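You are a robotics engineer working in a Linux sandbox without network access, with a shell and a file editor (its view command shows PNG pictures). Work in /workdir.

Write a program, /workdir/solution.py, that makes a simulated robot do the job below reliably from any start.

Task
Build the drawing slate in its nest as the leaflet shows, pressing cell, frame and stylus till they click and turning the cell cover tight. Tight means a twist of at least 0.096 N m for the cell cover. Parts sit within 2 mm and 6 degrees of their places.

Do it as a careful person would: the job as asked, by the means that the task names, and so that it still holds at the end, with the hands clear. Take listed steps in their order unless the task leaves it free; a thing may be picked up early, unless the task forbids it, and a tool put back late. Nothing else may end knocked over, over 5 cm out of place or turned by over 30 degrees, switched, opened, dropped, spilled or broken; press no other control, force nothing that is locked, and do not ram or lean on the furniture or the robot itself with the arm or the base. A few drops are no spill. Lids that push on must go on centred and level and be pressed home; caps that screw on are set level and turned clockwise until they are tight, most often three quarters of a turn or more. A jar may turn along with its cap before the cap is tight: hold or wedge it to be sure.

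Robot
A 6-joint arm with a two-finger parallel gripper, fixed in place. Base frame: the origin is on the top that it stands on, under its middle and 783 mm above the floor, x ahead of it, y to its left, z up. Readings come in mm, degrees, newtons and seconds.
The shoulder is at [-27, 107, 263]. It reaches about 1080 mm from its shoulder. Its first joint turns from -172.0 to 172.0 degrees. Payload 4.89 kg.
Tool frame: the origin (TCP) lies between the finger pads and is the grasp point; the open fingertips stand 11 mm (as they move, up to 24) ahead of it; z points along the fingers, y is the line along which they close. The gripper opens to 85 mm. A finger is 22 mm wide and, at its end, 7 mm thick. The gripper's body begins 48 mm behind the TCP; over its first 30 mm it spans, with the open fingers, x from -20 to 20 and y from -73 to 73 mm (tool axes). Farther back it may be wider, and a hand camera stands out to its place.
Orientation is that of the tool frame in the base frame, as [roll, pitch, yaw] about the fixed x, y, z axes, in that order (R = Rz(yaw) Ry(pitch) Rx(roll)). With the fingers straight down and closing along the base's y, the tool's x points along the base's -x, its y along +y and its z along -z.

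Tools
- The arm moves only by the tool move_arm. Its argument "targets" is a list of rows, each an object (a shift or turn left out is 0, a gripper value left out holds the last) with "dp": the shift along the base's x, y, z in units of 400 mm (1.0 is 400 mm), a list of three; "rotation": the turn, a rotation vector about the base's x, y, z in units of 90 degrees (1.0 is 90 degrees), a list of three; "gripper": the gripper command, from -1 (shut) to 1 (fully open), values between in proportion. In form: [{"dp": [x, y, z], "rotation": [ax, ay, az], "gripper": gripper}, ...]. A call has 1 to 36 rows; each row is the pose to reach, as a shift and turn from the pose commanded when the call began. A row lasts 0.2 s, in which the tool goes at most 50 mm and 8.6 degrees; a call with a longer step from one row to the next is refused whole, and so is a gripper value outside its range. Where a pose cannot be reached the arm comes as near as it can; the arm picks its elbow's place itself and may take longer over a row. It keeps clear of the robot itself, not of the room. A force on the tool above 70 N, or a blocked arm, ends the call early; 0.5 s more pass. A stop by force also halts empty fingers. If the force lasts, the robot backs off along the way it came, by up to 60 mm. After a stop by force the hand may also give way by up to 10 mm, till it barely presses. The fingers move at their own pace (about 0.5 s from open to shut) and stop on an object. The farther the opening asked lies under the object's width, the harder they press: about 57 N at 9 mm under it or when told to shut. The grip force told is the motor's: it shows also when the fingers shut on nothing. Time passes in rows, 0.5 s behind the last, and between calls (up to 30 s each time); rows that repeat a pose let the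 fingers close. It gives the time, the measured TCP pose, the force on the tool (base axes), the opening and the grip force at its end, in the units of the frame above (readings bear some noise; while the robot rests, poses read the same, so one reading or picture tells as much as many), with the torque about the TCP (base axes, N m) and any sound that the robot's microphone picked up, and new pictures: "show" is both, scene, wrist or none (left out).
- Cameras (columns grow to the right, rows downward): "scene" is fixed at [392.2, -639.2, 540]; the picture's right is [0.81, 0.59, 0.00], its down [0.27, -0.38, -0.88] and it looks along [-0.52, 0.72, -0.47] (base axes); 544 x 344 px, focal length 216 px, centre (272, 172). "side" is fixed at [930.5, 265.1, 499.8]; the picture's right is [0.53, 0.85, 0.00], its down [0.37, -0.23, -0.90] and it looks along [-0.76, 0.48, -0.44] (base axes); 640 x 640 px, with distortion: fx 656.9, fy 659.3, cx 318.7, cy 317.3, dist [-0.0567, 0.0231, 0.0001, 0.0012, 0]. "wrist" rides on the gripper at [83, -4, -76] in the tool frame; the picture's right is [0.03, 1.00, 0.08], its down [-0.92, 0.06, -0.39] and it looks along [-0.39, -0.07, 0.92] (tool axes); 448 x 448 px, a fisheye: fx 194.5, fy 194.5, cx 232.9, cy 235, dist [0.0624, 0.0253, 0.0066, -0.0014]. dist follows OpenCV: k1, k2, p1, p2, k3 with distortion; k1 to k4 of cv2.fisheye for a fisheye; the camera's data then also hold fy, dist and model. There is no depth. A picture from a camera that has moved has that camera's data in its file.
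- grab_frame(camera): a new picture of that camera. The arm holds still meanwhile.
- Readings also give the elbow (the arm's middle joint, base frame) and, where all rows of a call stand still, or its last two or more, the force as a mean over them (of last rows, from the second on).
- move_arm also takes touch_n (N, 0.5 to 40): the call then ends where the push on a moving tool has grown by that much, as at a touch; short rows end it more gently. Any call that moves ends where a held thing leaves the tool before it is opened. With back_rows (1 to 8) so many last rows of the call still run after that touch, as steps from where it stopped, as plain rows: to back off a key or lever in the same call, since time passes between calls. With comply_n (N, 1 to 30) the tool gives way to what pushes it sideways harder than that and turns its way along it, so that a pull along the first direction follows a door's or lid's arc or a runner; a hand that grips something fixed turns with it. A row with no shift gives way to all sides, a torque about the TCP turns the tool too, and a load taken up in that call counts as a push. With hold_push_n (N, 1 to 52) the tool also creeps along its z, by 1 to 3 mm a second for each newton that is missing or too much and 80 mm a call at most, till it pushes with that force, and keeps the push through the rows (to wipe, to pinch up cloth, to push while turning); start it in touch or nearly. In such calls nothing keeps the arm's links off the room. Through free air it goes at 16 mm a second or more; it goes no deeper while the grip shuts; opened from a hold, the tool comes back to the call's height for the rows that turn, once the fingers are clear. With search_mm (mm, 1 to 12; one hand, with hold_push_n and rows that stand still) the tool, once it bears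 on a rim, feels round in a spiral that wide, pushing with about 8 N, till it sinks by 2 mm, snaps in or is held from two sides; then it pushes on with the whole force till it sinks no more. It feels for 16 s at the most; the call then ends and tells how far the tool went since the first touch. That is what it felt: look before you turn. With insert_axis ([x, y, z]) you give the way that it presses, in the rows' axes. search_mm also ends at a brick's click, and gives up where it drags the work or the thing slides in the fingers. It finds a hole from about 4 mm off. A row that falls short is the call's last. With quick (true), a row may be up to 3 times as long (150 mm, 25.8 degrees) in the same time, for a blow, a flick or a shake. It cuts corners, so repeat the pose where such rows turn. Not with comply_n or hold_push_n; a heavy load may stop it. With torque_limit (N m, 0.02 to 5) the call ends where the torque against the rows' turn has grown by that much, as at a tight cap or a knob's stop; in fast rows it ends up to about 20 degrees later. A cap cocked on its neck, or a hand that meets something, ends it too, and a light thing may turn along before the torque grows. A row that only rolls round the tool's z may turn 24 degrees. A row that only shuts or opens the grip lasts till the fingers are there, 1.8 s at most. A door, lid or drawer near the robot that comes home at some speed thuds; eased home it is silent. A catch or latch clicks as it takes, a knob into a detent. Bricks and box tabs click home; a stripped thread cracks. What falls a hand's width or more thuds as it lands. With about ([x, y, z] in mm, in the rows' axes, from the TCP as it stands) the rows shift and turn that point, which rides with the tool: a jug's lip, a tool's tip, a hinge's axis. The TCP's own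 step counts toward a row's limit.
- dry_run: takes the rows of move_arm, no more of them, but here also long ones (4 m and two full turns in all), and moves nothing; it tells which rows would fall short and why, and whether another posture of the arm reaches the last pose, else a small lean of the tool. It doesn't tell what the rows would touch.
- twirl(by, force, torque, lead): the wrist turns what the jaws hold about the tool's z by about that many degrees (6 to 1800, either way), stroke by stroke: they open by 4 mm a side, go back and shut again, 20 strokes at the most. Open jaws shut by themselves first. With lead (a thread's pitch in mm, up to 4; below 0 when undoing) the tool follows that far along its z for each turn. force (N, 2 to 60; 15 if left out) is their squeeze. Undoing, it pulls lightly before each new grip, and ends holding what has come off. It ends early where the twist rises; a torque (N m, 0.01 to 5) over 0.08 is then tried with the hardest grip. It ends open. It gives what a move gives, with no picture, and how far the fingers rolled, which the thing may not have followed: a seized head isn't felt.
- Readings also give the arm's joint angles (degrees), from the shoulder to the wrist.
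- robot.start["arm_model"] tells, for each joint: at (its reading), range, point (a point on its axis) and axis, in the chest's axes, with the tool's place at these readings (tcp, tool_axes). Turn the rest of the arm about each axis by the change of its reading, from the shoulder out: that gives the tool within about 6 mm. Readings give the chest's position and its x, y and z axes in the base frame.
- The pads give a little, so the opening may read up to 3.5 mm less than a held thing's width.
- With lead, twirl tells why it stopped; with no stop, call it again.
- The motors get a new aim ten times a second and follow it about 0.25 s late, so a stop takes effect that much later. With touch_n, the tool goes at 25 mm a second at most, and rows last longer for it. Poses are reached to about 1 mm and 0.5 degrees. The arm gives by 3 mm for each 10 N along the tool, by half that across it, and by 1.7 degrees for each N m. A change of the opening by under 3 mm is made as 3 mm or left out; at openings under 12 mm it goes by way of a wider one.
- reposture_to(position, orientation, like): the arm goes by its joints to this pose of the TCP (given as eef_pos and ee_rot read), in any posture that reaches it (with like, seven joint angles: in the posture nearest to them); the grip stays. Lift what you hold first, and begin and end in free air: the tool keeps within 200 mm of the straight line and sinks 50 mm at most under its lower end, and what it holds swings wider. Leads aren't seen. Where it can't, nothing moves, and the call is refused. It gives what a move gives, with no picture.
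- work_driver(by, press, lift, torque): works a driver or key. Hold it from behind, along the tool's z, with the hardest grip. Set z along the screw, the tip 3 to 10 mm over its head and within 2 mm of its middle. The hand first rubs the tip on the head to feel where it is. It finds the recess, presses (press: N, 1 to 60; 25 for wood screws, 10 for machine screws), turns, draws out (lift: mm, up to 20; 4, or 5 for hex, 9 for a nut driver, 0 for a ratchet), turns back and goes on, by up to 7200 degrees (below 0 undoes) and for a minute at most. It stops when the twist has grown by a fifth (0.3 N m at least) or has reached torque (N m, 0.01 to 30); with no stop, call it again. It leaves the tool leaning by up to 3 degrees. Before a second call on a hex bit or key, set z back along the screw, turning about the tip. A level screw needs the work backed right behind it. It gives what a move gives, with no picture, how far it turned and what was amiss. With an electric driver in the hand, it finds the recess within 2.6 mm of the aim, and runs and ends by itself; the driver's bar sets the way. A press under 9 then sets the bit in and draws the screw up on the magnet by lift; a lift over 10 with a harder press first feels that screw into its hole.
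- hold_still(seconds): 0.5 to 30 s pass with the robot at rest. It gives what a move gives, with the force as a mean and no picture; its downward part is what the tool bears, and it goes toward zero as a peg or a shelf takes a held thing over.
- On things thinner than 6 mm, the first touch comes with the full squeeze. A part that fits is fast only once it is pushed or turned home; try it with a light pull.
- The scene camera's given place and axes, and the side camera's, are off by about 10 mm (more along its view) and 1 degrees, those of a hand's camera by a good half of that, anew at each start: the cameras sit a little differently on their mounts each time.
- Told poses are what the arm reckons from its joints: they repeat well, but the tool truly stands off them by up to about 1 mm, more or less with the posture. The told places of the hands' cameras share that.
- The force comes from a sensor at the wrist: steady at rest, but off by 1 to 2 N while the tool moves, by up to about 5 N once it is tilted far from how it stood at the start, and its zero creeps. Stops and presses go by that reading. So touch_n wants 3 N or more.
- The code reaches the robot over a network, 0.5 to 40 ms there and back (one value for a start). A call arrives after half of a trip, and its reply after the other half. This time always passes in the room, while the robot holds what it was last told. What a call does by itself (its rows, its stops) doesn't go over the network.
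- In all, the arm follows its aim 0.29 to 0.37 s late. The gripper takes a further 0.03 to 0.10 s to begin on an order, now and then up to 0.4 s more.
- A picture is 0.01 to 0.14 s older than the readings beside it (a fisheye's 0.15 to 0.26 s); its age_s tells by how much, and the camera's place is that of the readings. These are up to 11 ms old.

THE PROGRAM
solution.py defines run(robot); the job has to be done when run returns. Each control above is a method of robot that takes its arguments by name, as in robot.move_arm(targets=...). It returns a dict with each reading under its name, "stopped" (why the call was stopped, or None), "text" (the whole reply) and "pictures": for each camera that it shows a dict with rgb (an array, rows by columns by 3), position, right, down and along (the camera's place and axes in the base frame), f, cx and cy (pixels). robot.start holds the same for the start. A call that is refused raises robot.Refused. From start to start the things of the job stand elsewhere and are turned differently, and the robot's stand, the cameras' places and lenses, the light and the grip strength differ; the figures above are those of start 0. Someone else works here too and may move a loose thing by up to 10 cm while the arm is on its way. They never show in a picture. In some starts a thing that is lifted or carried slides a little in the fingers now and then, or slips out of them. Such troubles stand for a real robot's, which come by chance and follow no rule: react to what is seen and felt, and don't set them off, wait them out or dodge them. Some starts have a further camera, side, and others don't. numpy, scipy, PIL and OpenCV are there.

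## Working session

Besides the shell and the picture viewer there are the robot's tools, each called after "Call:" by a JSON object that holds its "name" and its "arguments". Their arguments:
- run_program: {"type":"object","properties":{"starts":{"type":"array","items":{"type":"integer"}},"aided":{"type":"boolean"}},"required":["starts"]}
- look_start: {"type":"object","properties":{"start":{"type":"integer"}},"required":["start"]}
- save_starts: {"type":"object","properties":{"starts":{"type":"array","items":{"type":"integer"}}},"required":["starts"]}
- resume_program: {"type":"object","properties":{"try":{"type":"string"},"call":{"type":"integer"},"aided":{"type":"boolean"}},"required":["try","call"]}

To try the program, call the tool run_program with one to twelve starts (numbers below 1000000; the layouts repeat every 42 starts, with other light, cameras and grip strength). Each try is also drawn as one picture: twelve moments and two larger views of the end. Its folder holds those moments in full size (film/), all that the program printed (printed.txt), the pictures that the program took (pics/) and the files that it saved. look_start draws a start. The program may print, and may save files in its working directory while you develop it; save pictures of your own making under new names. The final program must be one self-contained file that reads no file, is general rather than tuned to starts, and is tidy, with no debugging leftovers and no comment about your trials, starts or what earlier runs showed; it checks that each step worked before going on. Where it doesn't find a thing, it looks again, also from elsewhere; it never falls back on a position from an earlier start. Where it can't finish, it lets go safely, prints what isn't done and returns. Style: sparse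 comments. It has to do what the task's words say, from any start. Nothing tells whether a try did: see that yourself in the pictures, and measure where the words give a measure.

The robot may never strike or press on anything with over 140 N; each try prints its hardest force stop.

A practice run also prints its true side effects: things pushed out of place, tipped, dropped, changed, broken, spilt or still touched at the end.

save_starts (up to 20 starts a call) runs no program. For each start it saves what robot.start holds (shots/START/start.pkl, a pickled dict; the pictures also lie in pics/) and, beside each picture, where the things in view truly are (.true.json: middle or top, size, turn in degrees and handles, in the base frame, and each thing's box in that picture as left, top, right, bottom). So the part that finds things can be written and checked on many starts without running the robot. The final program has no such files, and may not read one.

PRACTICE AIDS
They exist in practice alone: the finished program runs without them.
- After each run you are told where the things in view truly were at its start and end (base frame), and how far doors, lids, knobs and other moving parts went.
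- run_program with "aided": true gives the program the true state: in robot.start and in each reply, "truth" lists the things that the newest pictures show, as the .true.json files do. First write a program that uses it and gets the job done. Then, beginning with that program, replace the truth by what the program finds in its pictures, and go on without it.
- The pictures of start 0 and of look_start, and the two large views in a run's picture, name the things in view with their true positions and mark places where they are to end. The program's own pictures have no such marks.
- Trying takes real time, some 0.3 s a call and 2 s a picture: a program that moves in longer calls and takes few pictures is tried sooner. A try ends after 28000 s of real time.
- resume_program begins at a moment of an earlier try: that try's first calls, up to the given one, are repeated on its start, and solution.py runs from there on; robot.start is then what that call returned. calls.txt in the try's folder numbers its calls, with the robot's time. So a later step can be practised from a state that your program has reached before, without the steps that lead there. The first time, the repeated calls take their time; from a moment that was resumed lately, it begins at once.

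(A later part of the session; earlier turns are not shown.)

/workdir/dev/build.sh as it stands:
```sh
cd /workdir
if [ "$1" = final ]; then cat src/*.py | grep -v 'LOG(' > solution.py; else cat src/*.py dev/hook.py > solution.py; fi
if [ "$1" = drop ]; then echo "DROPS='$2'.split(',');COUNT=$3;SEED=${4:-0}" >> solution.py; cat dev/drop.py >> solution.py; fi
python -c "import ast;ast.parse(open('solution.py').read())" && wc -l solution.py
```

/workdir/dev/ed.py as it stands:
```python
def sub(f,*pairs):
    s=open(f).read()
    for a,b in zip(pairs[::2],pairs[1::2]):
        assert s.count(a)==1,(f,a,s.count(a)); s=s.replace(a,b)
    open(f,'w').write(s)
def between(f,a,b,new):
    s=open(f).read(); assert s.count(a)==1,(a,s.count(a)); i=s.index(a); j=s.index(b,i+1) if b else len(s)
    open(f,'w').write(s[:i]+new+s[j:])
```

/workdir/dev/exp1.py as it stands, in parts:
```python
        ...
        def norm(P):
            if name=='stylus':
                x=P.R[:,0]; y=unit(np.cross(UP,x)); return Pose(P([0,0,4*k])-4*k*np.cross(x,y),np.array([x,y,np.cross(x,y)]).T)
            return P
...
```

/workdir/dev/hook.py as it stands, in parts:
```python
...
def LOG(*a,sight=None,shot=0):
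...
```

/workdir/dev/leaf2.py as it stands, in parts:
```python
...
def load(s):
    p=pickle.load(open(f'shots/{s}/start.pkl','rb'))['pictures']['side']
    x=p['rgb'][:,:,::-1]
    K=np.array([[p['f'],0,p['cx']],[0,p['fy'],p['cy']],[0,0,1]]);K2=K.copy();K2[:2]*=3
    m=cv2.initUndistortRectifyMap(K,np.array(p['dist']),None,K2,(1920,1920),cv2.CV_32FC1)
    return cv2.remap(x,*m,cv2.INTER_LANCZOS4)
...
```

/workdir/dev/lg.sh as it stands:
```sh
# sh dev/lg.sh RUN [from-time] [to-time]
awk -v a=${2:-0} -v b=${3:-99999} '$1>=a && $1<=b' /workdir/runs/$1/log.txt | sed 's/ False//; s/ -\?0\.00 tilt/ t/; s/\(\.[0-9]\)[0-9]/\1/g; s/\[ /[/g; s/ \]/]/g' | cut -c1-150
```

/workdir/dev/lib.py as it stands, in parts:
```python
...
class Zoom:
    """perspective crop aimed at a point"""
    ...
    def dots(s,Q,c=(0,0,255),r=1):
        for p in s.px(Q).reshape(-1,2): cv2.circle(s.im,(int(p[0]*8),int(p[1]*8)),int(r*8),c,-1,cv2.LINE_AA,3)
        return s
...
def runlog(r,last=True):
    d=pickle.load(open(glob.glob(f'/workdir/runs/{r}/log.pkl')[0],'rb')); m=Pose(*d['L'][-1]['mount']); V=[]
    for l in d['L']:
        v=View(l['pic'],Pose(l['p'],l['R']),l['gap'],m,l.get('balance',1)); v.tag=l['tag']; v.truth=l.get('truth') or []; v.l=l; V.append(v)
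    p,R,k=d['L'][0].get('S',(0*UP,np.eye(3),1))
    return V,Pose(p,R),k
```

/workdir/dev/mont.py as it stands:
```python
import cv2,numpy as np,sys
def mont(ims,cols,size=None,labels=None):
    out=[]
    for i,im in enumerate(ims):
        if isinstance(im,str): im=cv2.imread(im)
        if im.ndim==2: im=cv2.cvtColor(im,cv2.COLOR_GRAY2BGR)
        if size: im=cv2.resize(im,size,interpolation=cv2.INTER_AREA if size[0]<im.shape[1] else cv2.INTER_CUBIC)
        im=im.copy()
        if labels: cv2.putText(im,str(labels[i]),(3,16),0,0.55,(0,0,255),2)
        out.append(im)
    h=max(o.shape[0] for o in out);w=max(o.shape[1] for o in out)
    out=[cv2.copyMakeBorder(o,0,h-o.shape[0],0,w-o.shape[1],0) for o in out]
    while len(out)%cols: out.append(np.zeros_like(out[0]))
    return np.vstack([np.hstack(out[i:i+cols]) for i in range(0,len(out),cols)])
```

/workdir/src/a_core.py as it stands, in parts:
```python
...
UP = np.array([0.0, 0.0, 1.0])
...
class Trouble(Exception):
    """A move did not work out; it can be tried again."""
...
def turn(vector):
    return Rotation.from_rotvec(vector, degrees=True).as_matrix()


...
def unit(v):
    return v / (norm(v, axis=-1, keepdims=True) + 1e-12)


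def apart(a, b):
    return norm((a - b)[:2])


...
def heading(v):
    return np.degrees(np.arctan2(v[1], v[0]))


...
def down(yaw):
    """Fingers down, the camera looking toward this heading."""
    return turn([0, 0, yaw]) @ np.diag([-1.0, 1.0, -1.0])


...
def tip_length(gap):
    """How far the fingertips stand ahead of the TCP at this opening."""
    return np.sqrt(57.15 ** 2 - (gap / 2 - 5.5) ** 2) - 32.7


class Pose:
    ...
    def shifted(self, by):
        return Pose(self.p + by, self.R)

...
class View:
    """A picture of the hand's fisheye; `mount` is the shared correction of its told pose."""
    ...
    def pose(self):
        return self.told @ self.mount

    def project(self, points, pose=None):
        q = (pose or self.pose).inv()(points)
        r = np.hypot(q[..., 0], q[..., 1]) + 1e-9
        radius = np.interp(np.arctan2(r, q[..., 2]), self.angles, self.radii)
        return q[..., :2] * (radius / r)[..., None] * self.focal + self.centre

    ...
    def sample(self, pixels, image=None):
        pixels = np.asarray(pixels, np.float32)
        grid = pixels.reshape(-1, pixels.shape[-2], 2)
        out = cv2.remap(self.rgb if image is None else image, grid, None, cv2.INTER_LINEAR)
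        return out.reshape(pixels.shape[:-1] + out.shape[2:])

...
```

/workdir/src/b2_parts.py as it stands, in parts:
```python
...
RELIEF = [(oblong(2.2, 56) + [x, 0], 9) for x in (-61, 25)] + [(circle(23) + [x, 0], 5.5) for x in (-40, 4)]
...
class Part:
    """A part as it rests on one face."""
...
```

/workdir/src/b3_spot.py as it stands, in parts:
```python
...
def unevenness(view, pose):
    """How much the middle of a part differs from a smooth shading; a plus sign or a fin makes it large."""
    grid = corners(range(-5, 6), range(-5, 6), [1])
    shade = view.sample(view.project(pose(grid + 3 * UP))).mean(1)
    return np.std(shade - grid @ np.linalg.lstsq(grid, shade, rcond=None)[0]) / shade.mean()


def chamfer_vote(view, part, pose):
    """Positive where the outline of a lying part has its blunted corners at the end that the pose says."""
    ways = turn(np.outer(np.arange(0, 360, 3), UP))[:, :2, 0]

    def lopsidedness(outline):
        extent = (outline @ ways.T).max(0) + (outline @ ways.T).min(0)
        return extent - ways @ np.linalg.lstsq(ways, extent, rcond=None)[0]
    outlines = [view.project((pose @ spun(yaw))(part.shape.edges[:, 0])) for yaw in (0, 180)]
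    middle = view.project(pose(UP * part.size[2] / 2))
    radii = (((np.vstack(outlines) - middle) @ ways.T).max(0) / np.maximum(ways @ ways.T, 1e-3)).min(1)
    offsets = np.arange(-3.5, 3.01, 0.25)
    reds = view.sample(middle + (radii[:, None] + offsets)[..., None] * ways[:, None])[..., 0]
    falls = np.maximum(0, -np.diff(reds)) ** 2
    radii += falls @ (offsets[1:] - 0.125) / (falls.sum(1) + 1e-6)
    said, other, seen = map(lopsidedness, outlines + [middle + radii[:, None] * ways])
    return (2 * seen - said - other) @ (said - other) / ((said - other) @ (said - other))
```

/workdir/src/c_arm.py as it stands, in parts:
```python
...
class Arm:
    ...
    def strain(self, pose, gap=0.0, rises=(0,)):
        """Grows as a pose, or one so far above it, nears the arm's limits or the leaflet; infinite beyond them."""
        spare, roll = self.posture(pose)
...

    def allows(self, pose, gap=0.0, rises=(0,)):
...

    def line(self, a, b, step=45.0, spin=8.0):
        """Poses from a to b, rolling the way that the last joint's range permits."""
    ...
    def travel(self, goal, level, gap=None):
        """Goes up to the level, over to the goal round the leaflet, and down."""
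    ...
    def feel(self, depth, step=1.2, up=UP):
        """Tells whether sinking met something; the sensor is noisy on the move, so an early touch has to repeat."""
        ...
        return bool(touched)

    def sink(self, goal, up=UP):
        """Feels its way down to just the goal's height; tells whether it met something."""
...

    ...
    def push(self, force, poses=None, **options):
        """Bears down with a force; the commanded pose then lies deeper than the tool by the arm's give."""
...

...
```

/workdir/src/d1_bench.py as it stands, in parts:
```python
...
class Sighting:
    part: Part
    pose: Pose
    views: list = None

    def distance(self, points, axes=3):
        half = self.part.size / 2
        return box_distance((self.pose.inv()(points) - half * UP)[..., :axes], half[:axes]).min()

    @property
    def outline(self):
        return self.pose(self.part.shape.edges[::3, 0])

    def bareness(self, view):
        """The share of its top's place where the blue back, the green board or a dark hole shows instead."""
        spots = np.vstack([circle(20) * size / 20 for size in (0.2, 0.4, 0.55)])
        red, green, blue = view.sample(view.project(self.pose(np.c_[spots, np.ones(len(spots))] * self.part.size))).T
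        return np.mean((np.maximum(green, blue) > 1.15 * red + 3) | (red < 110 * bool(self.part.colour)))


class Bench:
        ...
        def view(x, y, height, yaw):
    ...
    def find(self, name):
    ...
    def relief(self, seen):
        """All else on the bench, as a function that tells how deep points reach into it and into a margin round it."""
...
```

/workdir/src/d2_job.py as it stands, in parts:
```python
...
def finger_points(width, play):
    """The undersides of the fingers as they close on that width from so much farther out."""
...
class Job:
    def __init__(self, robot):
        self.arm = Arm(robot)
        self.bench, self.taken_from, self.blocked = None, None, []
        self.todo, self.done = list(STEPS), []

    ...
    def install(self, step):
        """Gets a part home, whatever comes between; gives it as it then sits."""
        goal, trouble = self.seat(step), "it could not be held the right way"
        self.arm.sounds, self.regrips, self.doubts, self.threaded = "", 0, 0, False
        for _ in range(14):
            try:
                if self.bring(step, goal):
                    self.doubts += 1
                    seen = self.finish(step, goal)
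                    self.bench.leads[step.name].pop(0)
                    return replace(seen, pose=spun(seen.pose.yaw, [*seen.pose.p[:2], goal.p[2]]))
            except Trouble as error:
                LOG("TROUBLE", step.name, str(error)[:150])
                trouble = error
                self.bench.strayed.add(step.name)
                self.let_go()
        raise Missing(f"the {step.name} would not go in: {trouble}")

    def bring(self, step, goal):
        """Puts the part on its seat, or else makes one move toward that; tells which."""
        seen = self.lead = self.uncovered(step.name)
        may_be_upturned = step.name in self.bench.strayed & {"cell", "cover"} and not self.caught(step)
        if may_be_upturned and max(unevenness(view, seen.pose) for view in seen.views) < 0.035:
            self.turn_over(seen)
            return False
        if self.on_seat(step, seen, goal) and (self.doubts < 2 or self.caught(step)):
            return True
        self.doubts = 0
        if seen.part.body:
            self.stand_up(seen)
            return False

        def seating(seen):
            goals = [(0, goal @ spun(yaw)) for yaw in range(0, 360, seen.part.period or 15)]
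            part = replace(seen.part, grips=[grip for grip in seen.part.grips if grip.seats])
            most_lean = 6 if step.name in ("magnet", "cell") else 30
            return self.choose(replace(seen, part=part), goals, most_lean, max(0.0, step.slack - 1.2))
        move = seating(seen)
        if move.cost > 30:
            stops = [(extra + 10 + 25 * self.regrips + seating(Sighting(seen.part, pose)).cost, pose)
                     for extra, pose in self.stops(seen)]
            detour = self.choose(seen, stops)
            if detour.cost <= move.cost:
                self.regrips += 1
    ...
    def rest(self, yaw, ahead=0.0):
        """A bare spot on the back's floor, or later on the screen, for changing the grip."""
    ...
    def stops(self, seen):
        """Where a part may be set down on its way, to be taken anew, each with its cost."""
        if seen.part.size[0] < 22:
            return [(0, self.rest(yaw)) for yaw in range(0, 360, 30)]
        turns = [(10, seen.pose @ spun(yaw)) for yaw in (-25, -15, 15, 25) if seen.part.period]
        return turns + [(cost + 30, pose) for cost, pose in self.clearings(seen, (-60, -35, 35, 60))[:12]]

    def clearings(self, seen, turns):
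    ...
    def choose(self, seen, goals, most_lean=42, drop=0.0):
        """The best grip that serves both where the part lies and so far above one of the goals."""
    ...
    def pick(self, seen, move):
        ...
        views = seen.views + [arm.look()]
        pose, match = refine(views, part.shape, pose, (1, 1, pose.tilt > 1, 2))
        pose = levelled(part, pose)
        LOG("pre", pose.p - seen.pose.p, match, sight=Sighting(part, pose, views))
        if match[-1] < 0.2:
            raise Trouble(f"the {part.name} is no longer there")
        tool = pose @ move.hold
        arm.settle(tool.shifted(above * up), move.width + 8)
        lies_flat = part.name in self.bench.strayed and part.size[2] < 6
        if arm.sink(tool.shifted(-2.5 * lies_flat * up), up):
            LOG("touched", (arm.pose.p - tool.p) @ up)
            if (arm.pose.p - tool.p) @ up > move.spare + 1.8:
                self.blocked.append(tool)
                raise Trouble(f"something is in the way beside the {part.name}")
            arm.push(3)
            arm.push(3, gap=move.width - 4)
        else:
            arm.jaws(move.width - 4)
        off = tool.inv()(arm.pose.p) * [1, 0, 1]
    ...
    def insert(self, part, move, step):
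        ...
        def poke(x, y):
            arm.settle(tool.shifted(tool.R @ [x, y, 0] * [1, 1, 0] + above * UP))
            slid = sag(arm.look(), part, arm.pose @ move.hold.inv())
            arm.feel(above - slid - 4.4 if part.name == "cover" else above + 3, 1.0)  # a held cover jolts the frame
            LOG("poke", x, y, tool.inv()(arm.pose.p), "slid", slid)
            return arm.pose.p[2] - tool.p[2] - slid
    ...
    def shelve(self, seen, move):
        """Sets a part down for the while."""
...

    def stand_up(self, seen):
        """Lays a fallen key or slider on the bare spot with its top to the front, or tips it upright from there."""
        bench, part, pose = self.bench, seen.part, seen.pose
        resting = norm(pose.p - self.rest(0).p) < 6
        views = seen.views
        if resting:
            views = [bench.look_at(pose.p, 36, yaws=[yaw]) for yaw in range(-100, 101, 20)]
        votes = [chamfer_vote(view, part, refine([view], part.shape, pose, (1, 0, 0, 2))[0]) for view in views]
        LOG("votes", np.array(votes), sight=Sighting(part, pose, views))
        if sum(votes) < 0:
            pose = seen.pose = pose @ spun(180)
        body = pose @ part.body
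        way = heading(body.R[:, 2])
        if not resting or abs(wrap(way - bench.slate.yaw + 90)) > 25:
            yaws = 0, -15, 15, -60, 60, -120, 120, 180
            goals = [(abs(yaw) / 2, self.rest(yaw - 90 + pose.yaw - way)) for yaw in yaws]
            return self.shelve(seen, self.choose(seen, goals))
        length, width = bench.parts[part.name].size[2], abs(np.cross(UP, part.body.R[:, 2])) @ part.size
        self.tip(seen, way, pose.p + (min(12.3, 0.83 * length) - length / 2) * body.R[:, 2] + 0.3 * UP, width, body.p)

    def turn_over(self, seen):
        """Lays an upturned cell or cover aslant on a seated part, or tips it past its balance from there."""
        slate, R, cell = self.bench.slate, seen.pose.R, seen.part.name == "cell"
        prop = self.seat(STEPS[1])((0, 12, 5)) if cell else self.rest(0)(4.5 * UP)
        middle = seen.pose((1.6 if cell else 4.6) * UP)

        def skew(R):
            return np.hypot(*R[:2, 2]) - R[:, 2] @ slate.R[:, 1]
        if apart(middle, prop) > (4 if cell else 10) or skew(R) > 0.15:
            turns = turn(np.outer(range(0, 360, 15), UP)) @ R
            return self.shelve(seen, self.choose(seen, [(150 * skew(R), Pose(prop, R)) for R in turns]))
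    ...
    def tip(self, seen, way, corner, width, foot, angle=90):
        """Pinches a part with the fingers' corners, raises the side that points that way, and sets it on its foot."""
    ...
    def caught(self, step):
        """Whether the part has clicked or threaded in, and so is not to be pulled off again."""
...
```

```bash
cd /workdir && cat > dev/e.py <<'E'
from ed import *
f='src/d2_job.py'
sub(f,'''        may_be_upturned = step.name in self.bench.strayed & {"cell", "cover"} and not self.caught(step)
        if may_be_upturned and max(unevenness(view, seen.pose) for view in seen.views) < 0.035:
            self.turn_over(seen)
            return False
''','''        if step.name in self.bench.strayed and not (self.caught(step) or self.righted) and seen.upturned:
            (self.lay_down if step.name == "key" else self.turn_over)(seen)
            return False
''',
'''        self.arm.sounds, self.regrips, self.doubts, self.threaded = "", 0, 0, False
''','''        self.arm.sounds, self.regrips, self.doubts, self.threaded, self.righted = "", 0, 0, False, False
''',
'''                trouble = error
''','''                trouble, self.righted = error, False
''',
'''            return [(0, self.rest(yaw)) for yaw in range(0, 360, 30)]
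''','''            return [(0, self.rest(yaw)) for yaw in range(0, 360, 30)]
        if seen.part.name == "stylus":  # it cannot roll from the diagonals of the frame's window
            return [(0, self.rest(yaw) @ Pose([-2, 0, 0])) for yaw in (-151, -29, 29, 151)]
''',
'''width, body.p)

''','''width, body.p)
        self.righted = True

    def lay_down(self, seen):
        """Takes an upturned key to the bare spot, or tips it on its side from there."""
        pose, (width, _, height), front = seen.pose, seen.part.size, -self.bench.slate.R[:, 1]
        if norm(pose.p - self.rest(0).p) > 6:
            return self.shelve(seen, self.choose(seen, self.stops(seen)))
        corner = [*pose.p[:2], self.rest(0).p[2] + 0.5] + (12.6 - width / 2) * front
        self.tip(seen, heading(front), corner, width, pose.p + (height * UP - width * front) / 2)

''',
'''            arm.feel(above - slid - 4.4 if part.name == "cover" else above + 3, 1.0)  # a held cover jolts the frame
''','''            arm.feel(above - slid - COVER_GAP if part.name == "cover" else above + 3, 1.0)
''',
'''POKES =''','''COVER_GAP = 4.4  # let go above its thread, which would jolt the slate if it caught a held cover
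POKES =''',
'''        lies_flat = part.name in self.bench.strayed and part.size[2] < 6
        if arm.sink(tool.shifted(-2.5 * lies_flat * up), up):
''','''        fallen = part.name in self.bench.strayed or pose.p[2] < self.bench.slate.p[2] - 5
        if arm.sink(tool.shifted(-2.5 * (fallen and (lowest < 1.4 or part.size[2] < 6)) * up), up):
''')
sub('src/d1_bench.py','''    def bareness(self, view):''','''    @property
    def upturned(self):
        """Whether it shows its underside: a key's has no chamfer, and a cell's or a cover's is blank."""
        if self.part.name == "key" and not self.part.body:
            return np.mean([face_width(view, self.part, self.pose) for view in self.views]) > 0.795
        return self.part.name in ("cell", "cover") and max(unevenness(view, self.pose) for view in self.views) < 0.035

    def bareness(self, view):''')
sub('src/b3_spot.py','''def chamfer_vote(''','''def face_width(view, part, pose):
    """The share of a round part's width over which its top is evenly coloured."""
    rays = turn(np.outer(range(0, 360, 10), UP))[:, None, :, 0] * np.arange(0, 0.7, 0.01)[:, None]
    colours = view.sample(view.project(pose((rays + UP) * part.size)))
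    even = norm(colours[:, 25:] - colours[:, :25].mean((0, 1)), axis=-1) < 26
    radii = 0.25 + np.cumprod(even, 1).sum(1) / 100
    return np.percentile(radii[:18] + radii[18:], 25)


def chamfer_vote(''')
E
python dev/e.py; sh dev/build.sh; sed -n 36,60p dev/geo.py; cat > dev/t.py <<'E'
from geo import *
D=pickle.load(open('dev/keys.pkl','rb')); o=[]
for x in D:
    V=[View(l['pic'],Pose(l['p'],l['R']),l['gap'],Pose(*l['mount']),l['balance']) for l in x['L']]
    part=Part('key',np.array([14,14,12.6])*x['k'],None,0,[]); P=Pose(x['p'],x['R'])
    o.append(np.mean([face_width(v,part,P) for v in V]))
o=np.array(o); up=np.array([x['up'] for x in D]); print(np.sort(o[up])[-10:].round(3).tolist(),np.sort(o[~up]).round(3).tolist())
E
python dev/t.py; grep -n "magnet\|touched\|choose" runs/049_start78/log.txt | cut -c1-105 | sed -n 4,22p
```

```text
1730 solution.py
def fake(s):
    p,R,k,cp,cR=pickle.load(open('/workdir/dev/leaf.pkl','rb'))[s]; S=Pose(p,R); tl=(Pose(cp,cR)@Pose(R=turn([-28,0,0]))).inv()
    class Rb: start=pickle.load(open(f'/workdir/shots/{s}/start.pkl','rb'))
    arm=Arm(Rb); arm.room=lambda p: box_distance(tl(p) - [230, 2, 160], [230, 5, 165]); arm.corner=S.inv()(cp)
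    return arm,S,k
def replay(run,t):
    """offline Job as it was at the find nearest to time t"""
    V,S,k=runlog(run); d=pickle.load(open(f'/workdir/runs/{run}/log.pkl','rb')); B=min(d['B'],key=lambda b:abs(b['t']-t)); s=int(run.split('start')[1])%42
    class Rb: start=pickle.load(open(f'/workdir/shots/{s}/start.pkl','rb'))
    job=Job(Rb); b=job.bench=Bench.__new__(Bench); b.arm=job.arm; b.slate=S; b.scale=k; b.parts=make_parts(k); b.posts=B['posts']; b.to_leaflet=Pose(*B['leaf'])
    job.arm.room=lambda p: box_distance(b.to_leaflet(p) - [230, 2, 160], [230, 5, 165]); job.arm.exits=b.exits
    def un(x):
        part=b.parts[x['name']]
        if x['body'] is not None: part=[p for p in part.postures()[1:] if np.allclose(p.body.R,x['body'])][0]
        return Sighting(part,Pose(x['p'],x['R']),x['views'] and [V[min(i,len(V)-1)] for i in x['views']])
    b.leads={n:[un(x) for x in l] for n,l in B['leads'].items()}; b.seated=[un(x) for x in B['seated']]
    return job,un(B['seen']),V
[0.79, 0.79, 0.791, 0.795, 0.798, 0.802, 0.805, 0.821, 0.828, 0.893] [0.787, 0.816, 0.831, 0.84, 0.85, 0.871, 0.89, 0.895]
6:  120 #21 inspect magnet [-50.32 17.1 4.72] -83.56 0.00 [0.79 0.69] False | err [ 0.75 -0.15 -0.33] 0.0
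7:  120 #21 CHECK magnet [-9.87 17.1 2.24] -83.56 0.12
8:  120 #21 choose 28.04 18.20 [ 1.55 5.8 24.54] lean 0.00 yaw -45.00
10:  135 #22 touched 0.58
12:  138 #23 TROUBLE magnet the magnet was not gripped
13:  147 #25 inspect magnet [-46.1 28.45 1.89] -83.57 0.00 [0.78 0.78] False | err [-0.07 0.32 -1.14] -0.
14:  147 #25 choose 79.71 18.20 [ 0. 0. 24.54] lean 0.00 yaw -30.00
16:  167 #26 touched 6.62
17:  167 #26 TROUBLE magnet something is in the way beside the magnet
18:  175 #28 inspect magnet [-46.13 28.69 1.99] -83.84 0.00 [0.85 0.7 ] False | err [ 0.69 0.32 -1.04] -0
19:  175 #28 choose 81.75 18.20 [ 0. 0. 24.54] lean 0.00 yaw -30.00
21:  185 #29 touched 6.59
22:  185 #29 TROUBLE magnet something is in the way beside the magnet
23:  194 #31 inspect magnet [-46.22 28.52 1.99] -83.56 0.00 [0.85 0.61] False | err [ 0.84 0.2 -1.04] -0.
24:  194 #31 choose 94.72 18.20 [ 0. 0. 24.54] lean 0.00 yaw 0.00
26:  213 #32 touched 10.45
27:  213 #32 TROUBLE magnet something is in the way beside the magnet
28:  221 #34 inspect magnet [-46.44 28.98 3.18] -83.66 0.00 [0.82 0.9 ] False | err [-0.63 0.04 0.15] 0.0
29:  221 #34 choose 92.28 18.20 [ 0. 0. 24.54] lean 0.00 yaw -30.00
```

```bash
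cd /workdir && cat > dev/t.py <<'E'
from geo import *
V,S,k=runlog('049_start78'); ims=[]
for i in (24,25):
    z=Zoom(V[i],S([-40,22,5]),90,500); im=z.im
    for o,h in RELIEF:
        if h>3: z.dots(S(np.c_[o,np.full(len(o),h)]*k),(0,0,255)) if hasattr(z,'dots') else None
    ims.append(z.im)
cv2.imwrite('v/a.png',np.hstack(ims))
E
grep -n "class Zoom" -A16 dev/lib.py | cut -c1-170; python dev/t.py
```

```text
32:class Zoom:
33-    """perspective crop aimed at a point"""
34-    def __init__(s,v,P,size,n=400,up=None):
35-        d=unit(np.array(P,float)-v.pose.p); ex=unit(np.cross(d,UP if up is None else up)); ey=np.cross(d,ex)
36-        s.v=v; s.P=np.array(P,float); s.R=np.array([ex,ey,d]).T; s.k=n/size; s.n=n
37-        g=(np.arange(n)-(n-1)/2)/s.k; X,Y=np.meshgrid(g,g)
38-        uv=v.project(s.P+X[...,None]*ex+Y[...,None]*ey).astype(np.float32)
39-        s.im=bgr(cv2.remap(v.rgb,uv,None,cv2.INTER_CUBIC))
40-    def px(s,Q):
41-        q=(np.asarray(Q,float)-s.v.pose.p)@s.R; D=np.linalg.norm(s.P-s.v.pose.p)
42-        return q[...,:2]/q[...,2:]*D*s.k+(s.n-1)/2
43-    def dots(s,Q,c=(0,0,255),r=1):
44-        for p in s.px(Q).reshape(-1,2): cv2.circle(s.im,(int(p[0]*8),int(p[1]*8)),int(r*8),c,-1,cv2.LINE_AA,3)
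45-        return s
46-def cal(s):
47-    V,S,m=survey(s); p,R,k,m.p,m.R=pickle.load(open('/workdir/dev/cal.pkl','rb'))[s]
48-    g=white_balance([v for v in V if v.tag=='nest'][0])
```

View /workdir/v/a.png

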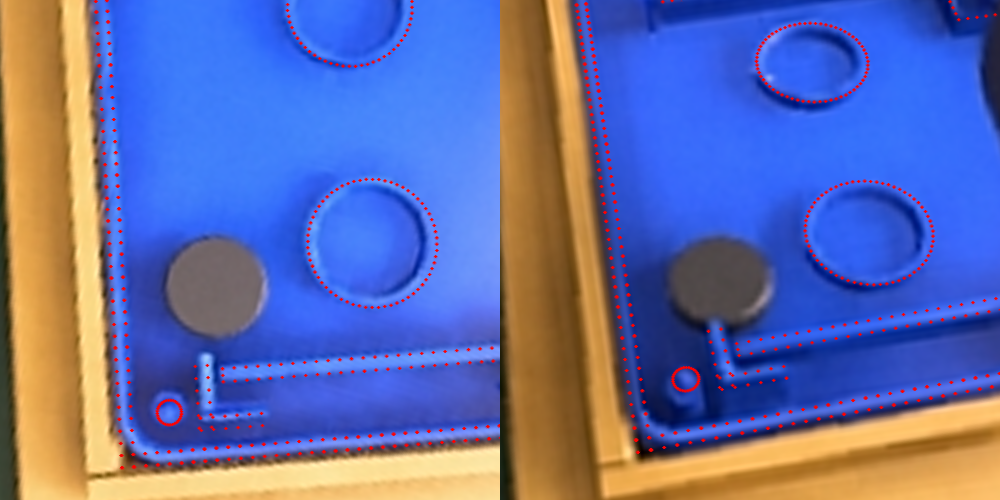

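```bash
cd /workdir && cat > dev/e.py <<'E'
from ed import *
f='src/d2_job.py'
sub(f,'''            self.stand_up(seen)
            return False
''','''            self.stand_up(seen)
            return False
        if seen.part.size[2] < 6 and sum(apart(tool.p, seen.pose.p) < 20 for tool in self.blocked) >= 2 + self.drags:
            self.drags += 2
            self.drag(seen)
            return False
''',
'''        self.arm.sounds, self.regrips, self.doubts, self.threaded, self.righted = "", 0, 0, False, False
''','''        self.arm.sounds, self.blocked = "", []
        self.regrips, self.doubts, self.drags, self.threaded, self.righted = 0, 0, 0, False, False
''',
'''        self.bench, self.taken_from, self.blocked = None, None, []
''','''        self.bench, self.taken_from = None, None
''',
'''    def stand_up(self, seen):
''','''    def drag(self, seen):
        """Draws a flat part out of a tight corner, with the fingertips on its top."""
        arm, part, depths = self.arm, seen.part, self.bench.relief(seen)

        def hindrance(points, shift):
            return sum(max(0, depths(points + share * shift)[0]) for share in np.linspace(0, 1, 9))

        def cost(shift):
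            there = seen.pose.shifted(shift)
            return self.choose(Sighting(part, there), [(0, there)], 6).cost + 9 * hindrance(seen.outline + 2 * UP, shift)
        shift = min((turn(way * UP) @ [length, 0, 0] for length in (10, 20, 30) for way in range(0, 360, 20)), key=cost)
        top = seen.pose(part.size[2] * UP) + (tip_length(0) - 0.5) * UP
        tools = [Pose(top + ahead * unit(shift), down(yaw)) for ahead in (3, 7) for yaw in range(0, 360, 15)]
        tool = min(tools, key=lambda q: 9 * hindrance(q(finger_points(0, 1)), shift) + arm.strain(q, 0, (0, 35)))
        LOG("drag", self.bench.slate.R.T @ shift, cost(shift))
        arm.travel(tool.shifted(8 * UP), self.bench.level, 0)
        if arm.feel(12) and arm.allows(tool.shifted(shift)):
            arm.push(3)
            arm.push(3, arm.line(arm.aim, arm.aim.shifted(shift), 1.5), touch_n=10)
            seen.pose = seen.pose.shifted(shift)
        arm.shift(12 * UP)

    def stand_up(self, seen):
''')
E
python dev/e.py; sed -i "s/job=Job(Rb); b=job.bench/job=Job(Rb); job.blocked=[]; b=job.bench/" dev/geo.py; awk 'length>120' src/*.py | grep -v LOG; sh dev/build.sh; python dev/mkresume.py 049_start78 139
```

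```text
            return self.choose(Sighting(part, there), [(0, there)], 6).cost + 9 * hindrance(seen.outline + 2 * UP, shift)
1757 solution.py
73
```

Call:
{"name": "resume_program", "arguments": {"try": "049_start78", "call": 73, "aided": true}}

```text
start 78: the program ran to its end; ended at 290 s after 93 calls; force stops 0; side effects: none; picture: runs/060_start78/film.png
truly, at the start (base frame, mm): round magnet middle [219.0, 729.0, 8.0], turned 84.0 degrees; round magnet middle [240.0, 913.0, 8.0], turned -121.0 degrees; slate circuit board middle [156.0, 558.0, 9.0], turned -94.0 degrees; erase key middle [172.0, 841.0, -1.0], turned -134.0 degrees; lock slider middle [97.0, 684.0, 1.0], turned 84.0 degrees; screen panel middle [129.0, 438.0, 9.0], turned 88.0 degrees; coin cell middle [227.0, 825.0, 7.0], turned 49.0 degrees; slate frame middle [21.0, 480.0, 14.0], turned 81.0 degrees; cell cover middle [280.0, 849.0, 0.0], turned -97.0 degrees; stylus middle [178.0, 687.0, -3.0], turned 12.0 degrees; slate parts board middle [108.0, 493.0, 2.0], turned 78.0 degrees
truly, at the end (base frame, mm): round magnet middle [79.0, 767.0, 6.0], turned -45.0 degrees; round magnet middle [240.0, 913.0, 8.0], turned -121.0 degrees; slate circuit board middle [156.0, 558.0, 9.0], turned -94.0 degrees; erase key middle [172.0, 841.0, -1.0], turned -134.0 degrees; lock slider middle [97.0, 684.0, 1.0], turned 84.0 degrees; screen panel middle [129.0, 438.0, 9.0], turned 88.0 degrees; coin cell middle [227.0, 825.0, 7.0], turned 49.0 degrees; slate frame middle [21.0, 480.0, 14.0], turned 81.0 degrees; cell cover middle [280.0, 849.0, 0.0], turned -97.0 degrees; stylus middle [178.0, 687.0, -3.0], turned 12.0 degrees; slate back middle [84.0,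 807.0, 7.0], turned 84.0 degrees; small parts board middle [232.0, 846.0, -1.0], turned 84.0 degrees; slate parts board middle [108.0, 493.0, 2.0], turned 78.0 degrees; slate leaflet middle [93.0, 1120.0, 124.0], turned 84.0 degrees; battery middle [-207.0, 660.0, 3.0], turned -92.0 degrees; toy handle number two middle [-219.0, 660.0, -1.0], turned -92.0 degrees
troubles 2
```

```bash
cd /workdir && sh dev/lg.sh $(ls runs | tail -1) 0 2000 | grep -v " pre \|CHECK" | cut -c1-100 | head -40
```

```text
  145 #1 inspect magnet [-46.0 28.7 2.3] -83.6 0.0 [0.8 0.6] | err [-0.3 0.3 -0.7] t 180
  145 #1 choose 77.5 18.2 [0. 0. 24.5] lean 0.0 yaw -30.0
  158 #2 touched 6.5
  158 #2 TROUBLE magnet something is in the way beside the magnet
  166 #4 inspect magnet [-46.2 28.3 2.2] -83.8 0.0 [0.8 0.6] | err [0.9 0.2 -0.8] t 180
  166 #4 choose 93.6 18.2 [-0.5 0.9 24.9] lean 6.0 yaw -0.0
  188 #5 touched 5.4
  188 #5 TROUBLE magnet something is in the way beside the magnet
  197 #7 inspect magnet [-45.6 28.7 1.2] -84.2 0.0 [0.7 0.7] | err [0.6 0.7 -1.7] t 180
  197 #7 drag [18.3 -8. -0.] 29.6
  222 #9 inspect magnet [-28.7 21.1 2.2] -83.3 0.0 [0.8 0.8] | err [0.1 -0.2 -0.7] t 180
  222 #9 choose 2.0 18.2 [0. 0. 24.5] lean 0.0 yaw -30.0
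  244 #10 touched 0.0
  248 #11 grip [0.1 0. -0.5] -0.3 21.3 | hand [0.1 -0.0 -2.6] 83 tilt 180
  254 #12 carried -0.3 | hand [-0.0 0.3 -2.9] 83 tilt 180
  259 #13 poke 0 0 [0.0 0.1 -2.6] slid 1.5
  269 #15 inspect magnet [-41.4 1.0 4.1] -83.5 0.0 [0.6 0.6] | err [-0.2 -1.1 1.1] t 180
  278 #15 press magnet 0.2
  280 #15 HEIGHT magnet 0.2 
```

```bash
cd /workdir && cat > dev/e.py <<'E'
from ed import *
f='src/d2_job.py'
sub(f,'''            return self.choose(Sighting(part, there), [(0, there)], 6).cost + 9 * hindrance(seen.outline + 2 * UP, shift)
''','''            return self.choose(Sighting(part, there), [(0, there)], 6).cost + hindrance(seen.outline + 2 * UP, shift)
''','return sum(max(0, depths(points + share','return 9 * sum(max(0, depths(points + share','key=lambda q: 9 * hindrance(','key=lambda q: hindrance(')
E
python dev/e.py
sh dev/build.sh; python dev/mkresume.py 049_start76 494
```

```text
1757 solution.py
280
```

Call:
{"name": "resume_program", "arguments": {"try": "049_start76", "call": 280, "aided": true}}

```text
start 76: the program ran to its end; ended at 607 s after 68 calls; force stops 0; side effects: none; picture: runs/061_start76/film.png
truly, at the start (base frame, mm): round magnet middle [517.0, -534.0, 10.0], turned -46.0 degrees; round magnet middle [584.0, -596.0, 10.0], turned 137.0 degrees; slate circuit board middle [430.0, -347.0, 10.0], turned 138.0 degrees; erase key middle [675.0, -543.0, 0.0], turned -175.0 degrees; lock slider middle [520.0, -560.0, 9.0], turned 175.0 degrees; screen panel middle [345.0, -274.0, 10.0], turned 155.0 degrees; coin cell middle [658.0, -655.0, 9.0], turned 143.0 degrees; slate frame middle [426.0, -134.0, 7.0], turned -116.0 degrees; cell cover middle [542.0, -473.0, 1.0], turned -172.0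 degrees; stylus middle [609.0, -231.0, -2.0], turned 150.0 degrees; slate parts board middle [404.0, -278.0, 3.0], turned -42.0 degrees; front shell middle [676.0, -78.0, 4.0], turned -39.0 degrees
truly, at the end (base frame, mm): round magnet middle [667.0, -439.0, 7.0], turned -2.0 degrees; round magnet middle [634.0, -410.0, 7.0], turned -172.0 degrees; slate circuit board middle [703.0, -471.0, 11.0], turned -41.0 degrees; erase key middle [691.0, -485.0, 17.0], turned -19.0 degrees; lock slider middle [652.0, -476.0, 13.0], turned 139.0 degrees; screen panel middle [345.0, -274.0, 10.0], turned 155.0 degrees; coin cell middle [713.0, -460.0, 12.0], turned -162.0 degrees; slate frame middle [426.0, -134.0, 7.0], turned -116.0 degrees; cell cover middle [542.0, -473.0, 1.0], turned -172.0 degrees; stylus middle [609.0, -231.0, -2.0], turned 150.0 degrees; slate back middle [664.0, -436.0, 8.0], turned -41.0 degrees; small parts board middle [605.0, -612.0, 1.0], turned -41.0 degrees; slate parts board middle [404.0, -278.0, 3.0], turned -42.0 degrees; slate leaflet middle [926.0, -636.0, 126.0], turned -42.0 degrees; battery middle [705.0, -112.0, 4.0], turned 143.0 degrees; toy handle number two middle [712.0, -103.0, 0.0], turned 143.0 degrees
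troubles 0
```

```bash
cd /workdir && sh dev/lg.sh $(ls runs | tail -1) 0 2000 | grep -v " pre \|CHECK" | cut -c1-110 | head -40; sh dev/build.sh; python dev/mkresume.py 049_start81 669 all
```

```text
  507 #2 inspect key [5.5 -134.3 -5.7] 85.9 0.0 [0.6 0.7] | err [-0.9 -0.1 2.1] t 180
  507 #2 choose 8.0 13.8 [0. 0. 26.9] lean 0.0 yaw -60.0
  518 #3 touched 1.0
  522 #4 grip [-0.2 0. -1.2] -0.2 24.5 | hand [1.1 0.1 -0.9] -3 tilt 180
  530 #5 shelved [-0.3 0.7 2.0] | hand [0.2 0.3 -1.0] -3 tilt 180
  540 #7 inspect key [-18.8 24.1 3.7] 130.6 0.0 [0.8 0.8] | err [-0.5 0.1 0.6] t 180
  540 #7 choose 2.5 13.8 [0. 0. 26.9] lean 0.0 yaw -29.6
  553 #9 grip [-0.0 -0. 0.4] -0.2 20.2 | hand [-0.2 -0.3 -3.6] -134 tilt 180
  558 #10 carried -0.2 | hand [0.1 0.5 -3.5] -129 tilt 180
  563 #11 poke 0 0 [-0.5 0.0 -0.8] slid 0.0
  583 #14 inspect key [52.5 -19. 8.6] 130.5 0.0 [0.6 0.5 0.6] | err [-0.2 -0. -0.2] t 180
  593 #14 press key -0.3
  595 #14 HEIGHT key -0.3 
1757 solution.py
383
```

```bash
cd /workdir && cat > dev/t.py <<'E'
from geo import *
D=pickle.load(open('dev/keys.pkl','rb'))
if not any(x['r'][:3]=='061' for x in D):
    r='061_start76'; V,S,k=runlog(r); d=pickle.load(open(f'runs/{r}/log.pkl','rb'))
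    for s in d['S']:
        if s['tag']=='inspect': D.append(dict(r=r,k=k,p=s['p'],R=s['R'],L=[{a:b for a,b in d['L'][i].items() if a!='truth'} for i in s['views']],i=s['views'],up=False,seat=len(s['views'])>2))
    pickle.dump(D,open('dev/keys.pkl','wb'))
def face(view,part,pose,lim,rel,ch):
    rays=turn(np.outer(np.arange(0,360,10),UP))[:,None,:,0]*np.arange(0,.7,.01)[:,None]
    c=view.sample(view.project(pose((rays+UP)*part.size)))*ch
    d=norm(c[:,25:]-c[:,:25].mean((0,1)),axis=-1)
    even=np.cumprod(d<lim+rel*d.max(1,keepdims=True),1).sum(1)/100+.25
    w=even[:18]+even[18:]
    return [np.percentile(w,q) for q in (15,35)]
out=[]
A=[(l,r,ch) for l,r in ((26,0),(16,.1),(10,.15),(10,.25),(5,.35)) for ch in ((1,1,1),(1,0,0),(1,1,0))]
for x in D:
    V=[View(l['pic'],Pose(l['p'],l['R']),l['gap'],Pose(*l['mount']),l['balance']) for l in x['L']]
    part=Part('key',np.array([14,14,12.6])*x['k'],None,0,[]); P=Pose(x['p'],x['R'])
    out.append([sum([face(v,part,P,*a) for a in A],[]) for v in V[:2]])
out=np.array(out); up=np.array([x['up'] for x in D]); f=lambda a:' '.join('%d'%(100*x) for x in a)
res=[]
for j in range(out.shape[2]):
    s=out[:,:,j].mean(1); m=np.median(s[up]); sd=(np.percentile(s[up],90)-m)/1.28
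    res.append((np.mean(np.sort(s[~up])[:4]-m)/sd,A[j//2],j%2,'up',f(np.percentile(s[up],[50,80,90,97])),'down',f(np.sort(s[~up]))))
for r in sorted(res)[::-1][:6]: print('%.1f'%r[0],*r[1:])
E
python dev/t.py
```

```text
3.2 (26, 0, (1, 1, 0)) 0 up 77 79 80 84 down 83 83 83 84 84 85 85 88 89 90 94
3.1 (16, 0.1, (1, 1, 0)) 0 up 79 81 82 85 down 85 86 86 86 86 87 88 88 88 89 92
2.5 (10, 0.15, (1, 1, 0)) 0 up 80 82 83 85 down 86 86 87 87 87 87 87 87 87 89 93
2.5 (10, 0.15, (1, 1, 1)) 0 up 78 80 81 82 down 82 83 84 84 84 85 85 85 86 88 92
2.4 (16, 0.1, (1, 1, 1)) 0 up 77 79 80 81 down 81 83 83 84 84 84 85 85 86 87 90
2.4 (16, 0.1, (1, 1, 1)) 1 up 79 81 81 83 down 82 84 85 85 85 86 86 87 87 88 92
```

Call:
{"name": "resume_program", "arguments": {"try": "052_start81", "call": 437, "aided": true}}

```text
start 81: the program ran to its end; ended at 1009 s after 146 calls; force stops 0; side effects: none; picture: runs/062_start81/film.png
truly, at the start (base frame, mm): round magnet middle [741.0, 37.0, 9.0], turned 14.0 degrees; round magnet middle [831.0, 64.0, 9.0], turned 8.0 degrees; slate circuit board middle [629.0, 85.0, 11.0], turned -6.0 degrees; erase key middle [998.0, 49.0, 0.0], turned -54.0 degrees; lock slider middle [876.0, 159.0, 11.0], turned -53.0 degrees; screen panel middle [507.0, 83.0, 10.0], turned -175.0 degrees; coin cell middle [924.0, 87.0, 8.0], turned 6.0 degrees; slate frame middle [557.0, 240.0, 10.0], turned 118.0 degrees; cell cover middle [876.0, 68.0, 7.0], turned -173.0 degrees; stylus middle [487.0, -16.0, 4.0], turned 169.0 degrees; slate parts board middle [555.0, 118.0, 3.0], turned 3.0 degrees
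truly, at the end (base frame, mm): erase key middle [840.0, 200.0, 18.0], turned -69.0 degrees; lock slider middle [804.0, 173.0, 14.0], turned -171.0 degrees; screen panel middle [763.0, 206.0, 14.0], turned -171.0 degrees; slate frame middle [782.0, 209.0, 19.0], turned 9.0 degrees; cell cover middle [834.0, 234.0, 24.0], turned -118.0 degrees; stylus middle [757.0, 244.0, 24.0], turned 9.0 degrees; slate back middle [782.0, 209.0, 9.0], turned 9.0 degrees; small parts board middle [855.0, 65.0, 0.0], turned 14.0 degrees; slate parts board middle [555.0, 118.0, 3.0], turned 3.0 degrees; slate leaflet middle [1104.0, 271.0, 130.0], turned 8.0 degrees; battery middle [561.0, 451.0, 4.0], turned -167.0 degrees; toy handle number two middle [558.0, 462.0, 0.0], turned -167.0 degrees; front shell middle [516.0, 449.0, 4.0], turned 11.0 degrees
troubles 0
```

```bash
cd /workdir && sh dev/lg.sh $(ls runs | tail -1) 0 3000 | grep -v " pre \|twist\|brisk\|push" | cut -c1-110 | head -40
```

```text
  749 #1 inspect cover [58.1 8.8 17.5] 42.1 10.8 [0.8 0.6] | err [-0.2 -0.1 0.6] t 12
  749 #1 CHECK cover [2.6 -6.9 2.8] 42.0 10.8
  749 #1 choose 10.1 29.3 [0. 0. 24.7] lean 0.0 yaw -59.9
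  763 #2 touched 0.5
  767 #3 grip [-0.4 0. -1.2] -0.1 17.2 | hand [-1.5 0.0 -4.0] 104 tilt 0
  770 #4 carried -0.1 | hand [-0.8 -0.2 -4.3] 104 tilt 11
  786 #5 poke 0 0 [-0.0 0.8 -4.6] slid 0.0
  805 #8 inspect cover [55.0 16.2 16.5] 44.9 0.0 [0.8 0.4 0.4] | err [0.1 -0.4 -0.2] t 0
  805 #8 CHECK cover [-0.4 0.4 1.8] 44.8 0.0
  827 #8 stroke 95 6.0 4.9 0.3 [-0.1, -0.8, -0.2] 0.4 0.4
  842 #8 turned 140.9 7.4 0.3 
  856 #8 stroke 61 6.0 26.0 -0.8 [0.0, -1.3, -0.3] 0.3 0.3
  866 #8 turned 89.6 6.6 0.2 
  886 #8 stroke 62 6.0 4.9 0.3 [-0.3, -0.9, -1.3] 0.1 0.4
  897 #8 turned 91.4 7.1 0.3 
  912 #8 stroke 61 6.0 26.0 -0.8 [-0.5, -0.9, -0.4] 0.1 0.1
  922 #8 turned 32.3 5.7 1.9 
  933 #8 press cover 0.1
  935 #8 HEIGHT cover 0.1 
  943 #10 inspect stylus [-327.4 -175.1 -1.9] 160.2 0.5 [0.8 0.7] | err [-0.1 -0.5 0.0] 0.5 tilt 15
  943 #10 choose 40.6 8.3 [12.0 0. 26.8] lean 18.0 yaw 0.1
  960 #12 grip [-0.3 0. 0.0] -0.4 35.4 | hand [3.9 -0.5 0.4] -180 tilt 14
  969 #13 carried -0.4 | hand [4.3 -0.3 0.9] 180 tilt 14
  978 #14 poke 0 0 [-0.3 0.6 -0.4] slid 0.0
  986 #16 inspect stylus [-17.4 37.1 17.0] 0.1 0.1 [0.9 0.8] | err [0.2 -0.6 -0.5] 0.5 tilt 15
  986 #16 CHECK stylus [1.0 0.1 -0.7] 0.0 0.1
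  994 #16 press stylus -0.6
  999 #16 HEIGHT stylus -0.2 snap
```

```bash
cd /workdir && cat > dev/e.py <<'E'
from ed import *
f='src/d2_job.py'
between(f,'''        """Takes an upturned key to the bare spot, or tips''','''        corner = [*pose.p[:2], self.rest(0).p[2] + 0.5]''','''        """Takes an upturned key to the bare spot and tips it on its side."""
        self.shelve(seen, self.choose(seen, self.stops(seen)))
        seen = self.bench.find("key")
        pose, (width, _, height), front = seen.pose, seen.part.size, -self.bench.slate.R[:, 1]
        if seen.part.body or norm(pose.p - self.rest(0).p) > 6:
            raise Trouble("the key did not stay where it was put")
''')
sub('src/d1_bench.py','> 0.795','> 0.83')
sub('src/b3_spot.py','''    colours = view.sample(view.project(pose((rays + UP) * part.size)))
    even = norm(colours[:, 25:] - colours[:, :25].mean((0, 1)), axis=-1) < 26
    radii = 0.25 + np.cumprod(even, 1).sum(1) / 100
    return np.percentile(radii[:18] + radii[18:], 25)
''','''    colours = view.sample(view.project(pose((rays + UP) * part.size)))[..., :2]
    steps = norm(colours[:, 25:] - colours[:, :25].mean((0, 1)), axis=-1)
    radii = 0.25 + np.cumprod(steps < 16 + steps.max(1, keepdims=True) / 10, 1).sum(1) / 100
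    return np.percentile(radii[:18] + radii[18:], 15)
''')
E
python dev/e.py; grep -n "def lay_down" -A10 src/d2_job.py; sh dev/build.sh; python dev/mkresume.py 049_start76 494
```

```text
347:    def lay_down(self, seen):
348-        """Takes an upturned key to the bare spot and tips it on its side."""
349-        self.shelve(seen, self.choose(seen, self.stops(seen)))
350-        seen = self.bench.find("key")
351-        pose, (width, _, height), front = seen.pose, seen.part.size, -self.bench.slate.R[:, 1]
352-        if seen.part.body or norm(pose.p - self.rest(0).p) > 6:
353-            raise Trouble("the key did not stay where it was put")
354-        corner = [*pose.p[:2], self.rest(0).p[2] + 0.5] + (12.6 - width / 2) * front
355-        self.tip(seen, heading(front), corner, width, pose.p + (height * UP - width * front) / 2)
356-
357-    def turn_over(self, seen):
1759 solution.py
280
```

Call:
{"name": "resume_program", "arguments": {"try": "049_start76", "call": 280, "aided": true}}

```text
start 76: the program ran to its end; ended at 760 s after 162 calls; force stops 0; side effects: none; picture: runs/063_start76/film.png
truly, at the start (base frame, mm): round magnet middle [517.0, -534.0, 10.0], turned -46.0 degrees; round magnet middle [584.0, -596.0, 10.0], turned 137.0 degrees; slate circuit board middle [430.0, -347.0, 10.0], turned 138.0 degrees; erase key middle [675.0, -543.0, 0.0], turned -175.0 degrees; lock slider middle [520.0, -560.0, 9.0], turned 175.0 degrees; screen panel middle [345.0, -274.0, 10.0], turned 155.0 degrees; coin cell middle [658.0, -655.0, 9.0], turned 143.0 degrees; slate frame middle [426.0, -134.0, 7.0], turned -116.0 degrees; cell cover middle [542.0, -473.0, 1.0], turned -172.0 degrees; stylus middle [609.0, -231.0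, -2.0], turned 150.0 degrees; slate parts board middle [404.0, -278.0, 3.0], turned -42.0 degrees; front shell middle [676.0, -78.0, 4.0], turned -39.0 degrees
truly, at the end (base frame, mm): round magnet middle [667.0, -439.0, 7.0], turned -2.0 degrees; round magnet middle [633.0, -410.0, 7.0], turned -172.0 degrees; slate circuit board middle [704.0, -471.0, 11.0], turned -40.0 degrees; erase key middle [692.0, -485.0, 17.0], turned -110.0 degrees; lock slider middle [651.0, -475.0, 13.0], turned 139.0 degrees; screen panel middle [345.0, -274.0, 10.0], turned 155.0 degrees; coin cell middle [714.0, -459.0, 12.0], turned -162.0 degrees; slate frame middle [426.0, -134.0, 7.0], turned -116.0 degrees; cell cover middle [542.0, -473.0, 1.0], turned -172.0 degrees; stylus middle [609.0, -231.0, -2.0], turned 150.0 degrees; slate back middle [664.0, -436.0, 8.0], turned -41.0 degrees; small parts board middle [605.0, -612.0, 1.0], turned -41.0 degrees; slate parts board middle [404.0, -278.0, 3.0], turned -42.0 degrees; slate leaflet middle [926.0, -636.0, 126.0], turned -42.0 degrees; battery middle [705.0, -112.0, 4.0], turned 143.0 degrees; toy handle number two middle [712.0, -103.0, 0.0], turned 143.0 degrees
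troubles 0
```

```bash
cd /workdir && sh dev/lg.sh $(ls runs | tail -1) 0 2000 | grep -v " pre \|CHECK" | cut -c1-110 | head -40
```

```text
  506 #2 inspect key [5.6 -134.6 -5.7] 85.6 0.0 [0.7 0.6] | err [-1. -0.4 2.0] t 180
  506 #2 choose 8.0 13.8 [0. 0. 26.9] lean 0.0 yaw -15.0
  521 #4 grip [-0.2 0. -1.3] -0.2 21.1 | hand [1.2 0.3 -1.1] -18 tilt 180
  529 #5 shelved [0.3 -0.0 1.7] | hand [1.0 0.1 -1.2] -18 tilt 180
  538 #7 inspect key [-18.6 24.1 4.2] 130.7 0.0 [0.8 0.8] | err [-0.3 0.0 1.1] t 180
  538 #7 choose 0 13.8 [-14.6 12.6 21.7] lean 55.0 yaw 90.0
  551 #8 touched -0.1
  555 #9 grip [-0.2 -0. -0.1] -0.2 23.5 | hand [-2.4 -0.1 0.7] 55 tilt 180
  567 #10 shelved [-0.3 -0.4 -0.2] | hand [-2.6 0.7 1.2] 90 tilt 90
  579 #12 inspect key [-16.2 30.1 2.3] 89.4 0.0 [0.7 0.8] True | err [-0.6 0.0 -0.0] 89.8 tilt 90
  579 #12 votes [0.4 0.5] | err [-0.6 0.0 -0.0] 89.8 tilt 90
  579 #12 choose 3.1 13.8 [0. 0. 27.4] lean 0.0 yaw -90.0
  591 #14 grip [-0.0 0. 0.2] -0.2 21.7 | hand [-0.4 0.5 -4.1] 90 tilt 90
  603 #15 shelved [0.0 0.2 -0.1] | hand [-0.3 0.2 -4.2] 90 tilt 90
  613 #17 inspect key [-18.4 23.7 2.6] 90.3 0.0 [0.7 0.7] True | err [-0.4 -0.3 0.2] -89.2 tilt 90
  637 #28 votes [-0.4 -0.5 -0.4 -0.5 -0.5 -0.7 -0.8 -0.7 -0.6 -0.7 -0.7] | err [-0.4 -0.3 0.2] -89.2 tilt 90
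  637 #28 choose 0 13.8 [17.8 0. 23.3] lean 55.0 yaw 90.0
  654 #29 touched -0.9
  658 #30 grip [-0.6 0. 0.6] -0.2 21.0 | hand [-3.2 0.4 -0.5] 90 tilt 90
  670 #31 shelved [-0.5 -0.4 2.5] | hand [-3.4 -0.0 -0.5] 136 tilt 0
  681 #33 inspect key [-18.2 29.0 2.5] 129.9 0.0 [0.9 0.8] | err [-0.8 -0.4 -0.4] t 0
  681 #33 choose 2.0 13.8 [0. 0. 26.9] lean 0.0 yaw -29.6
  700 #35 grip [-0.3 0. 0.0] 0.0 28.6 | hand [-0.5 -0.3 -4.2] 140 tilt 0
  707 #36 carried 0.0 | hand [-0.3 0.4 -4.0] 140 tilt 0
  723 #37 poke 0 0 [-0.4 0.8 -0.5] slid 0.0
  738 #39 inspect key [52.8 -18.1 8.5] 85.4 0.0 [0.7 0.5] | err [-0.4 0.4 -0.3] t 0
  746 #39 press key -0.3
  748 #39 HEIGHT key -0.3 
```

```bash
cd /workdir && sh dev/build.sh && cp -r src bak/src_064
```

```text
1759 solution.py
```

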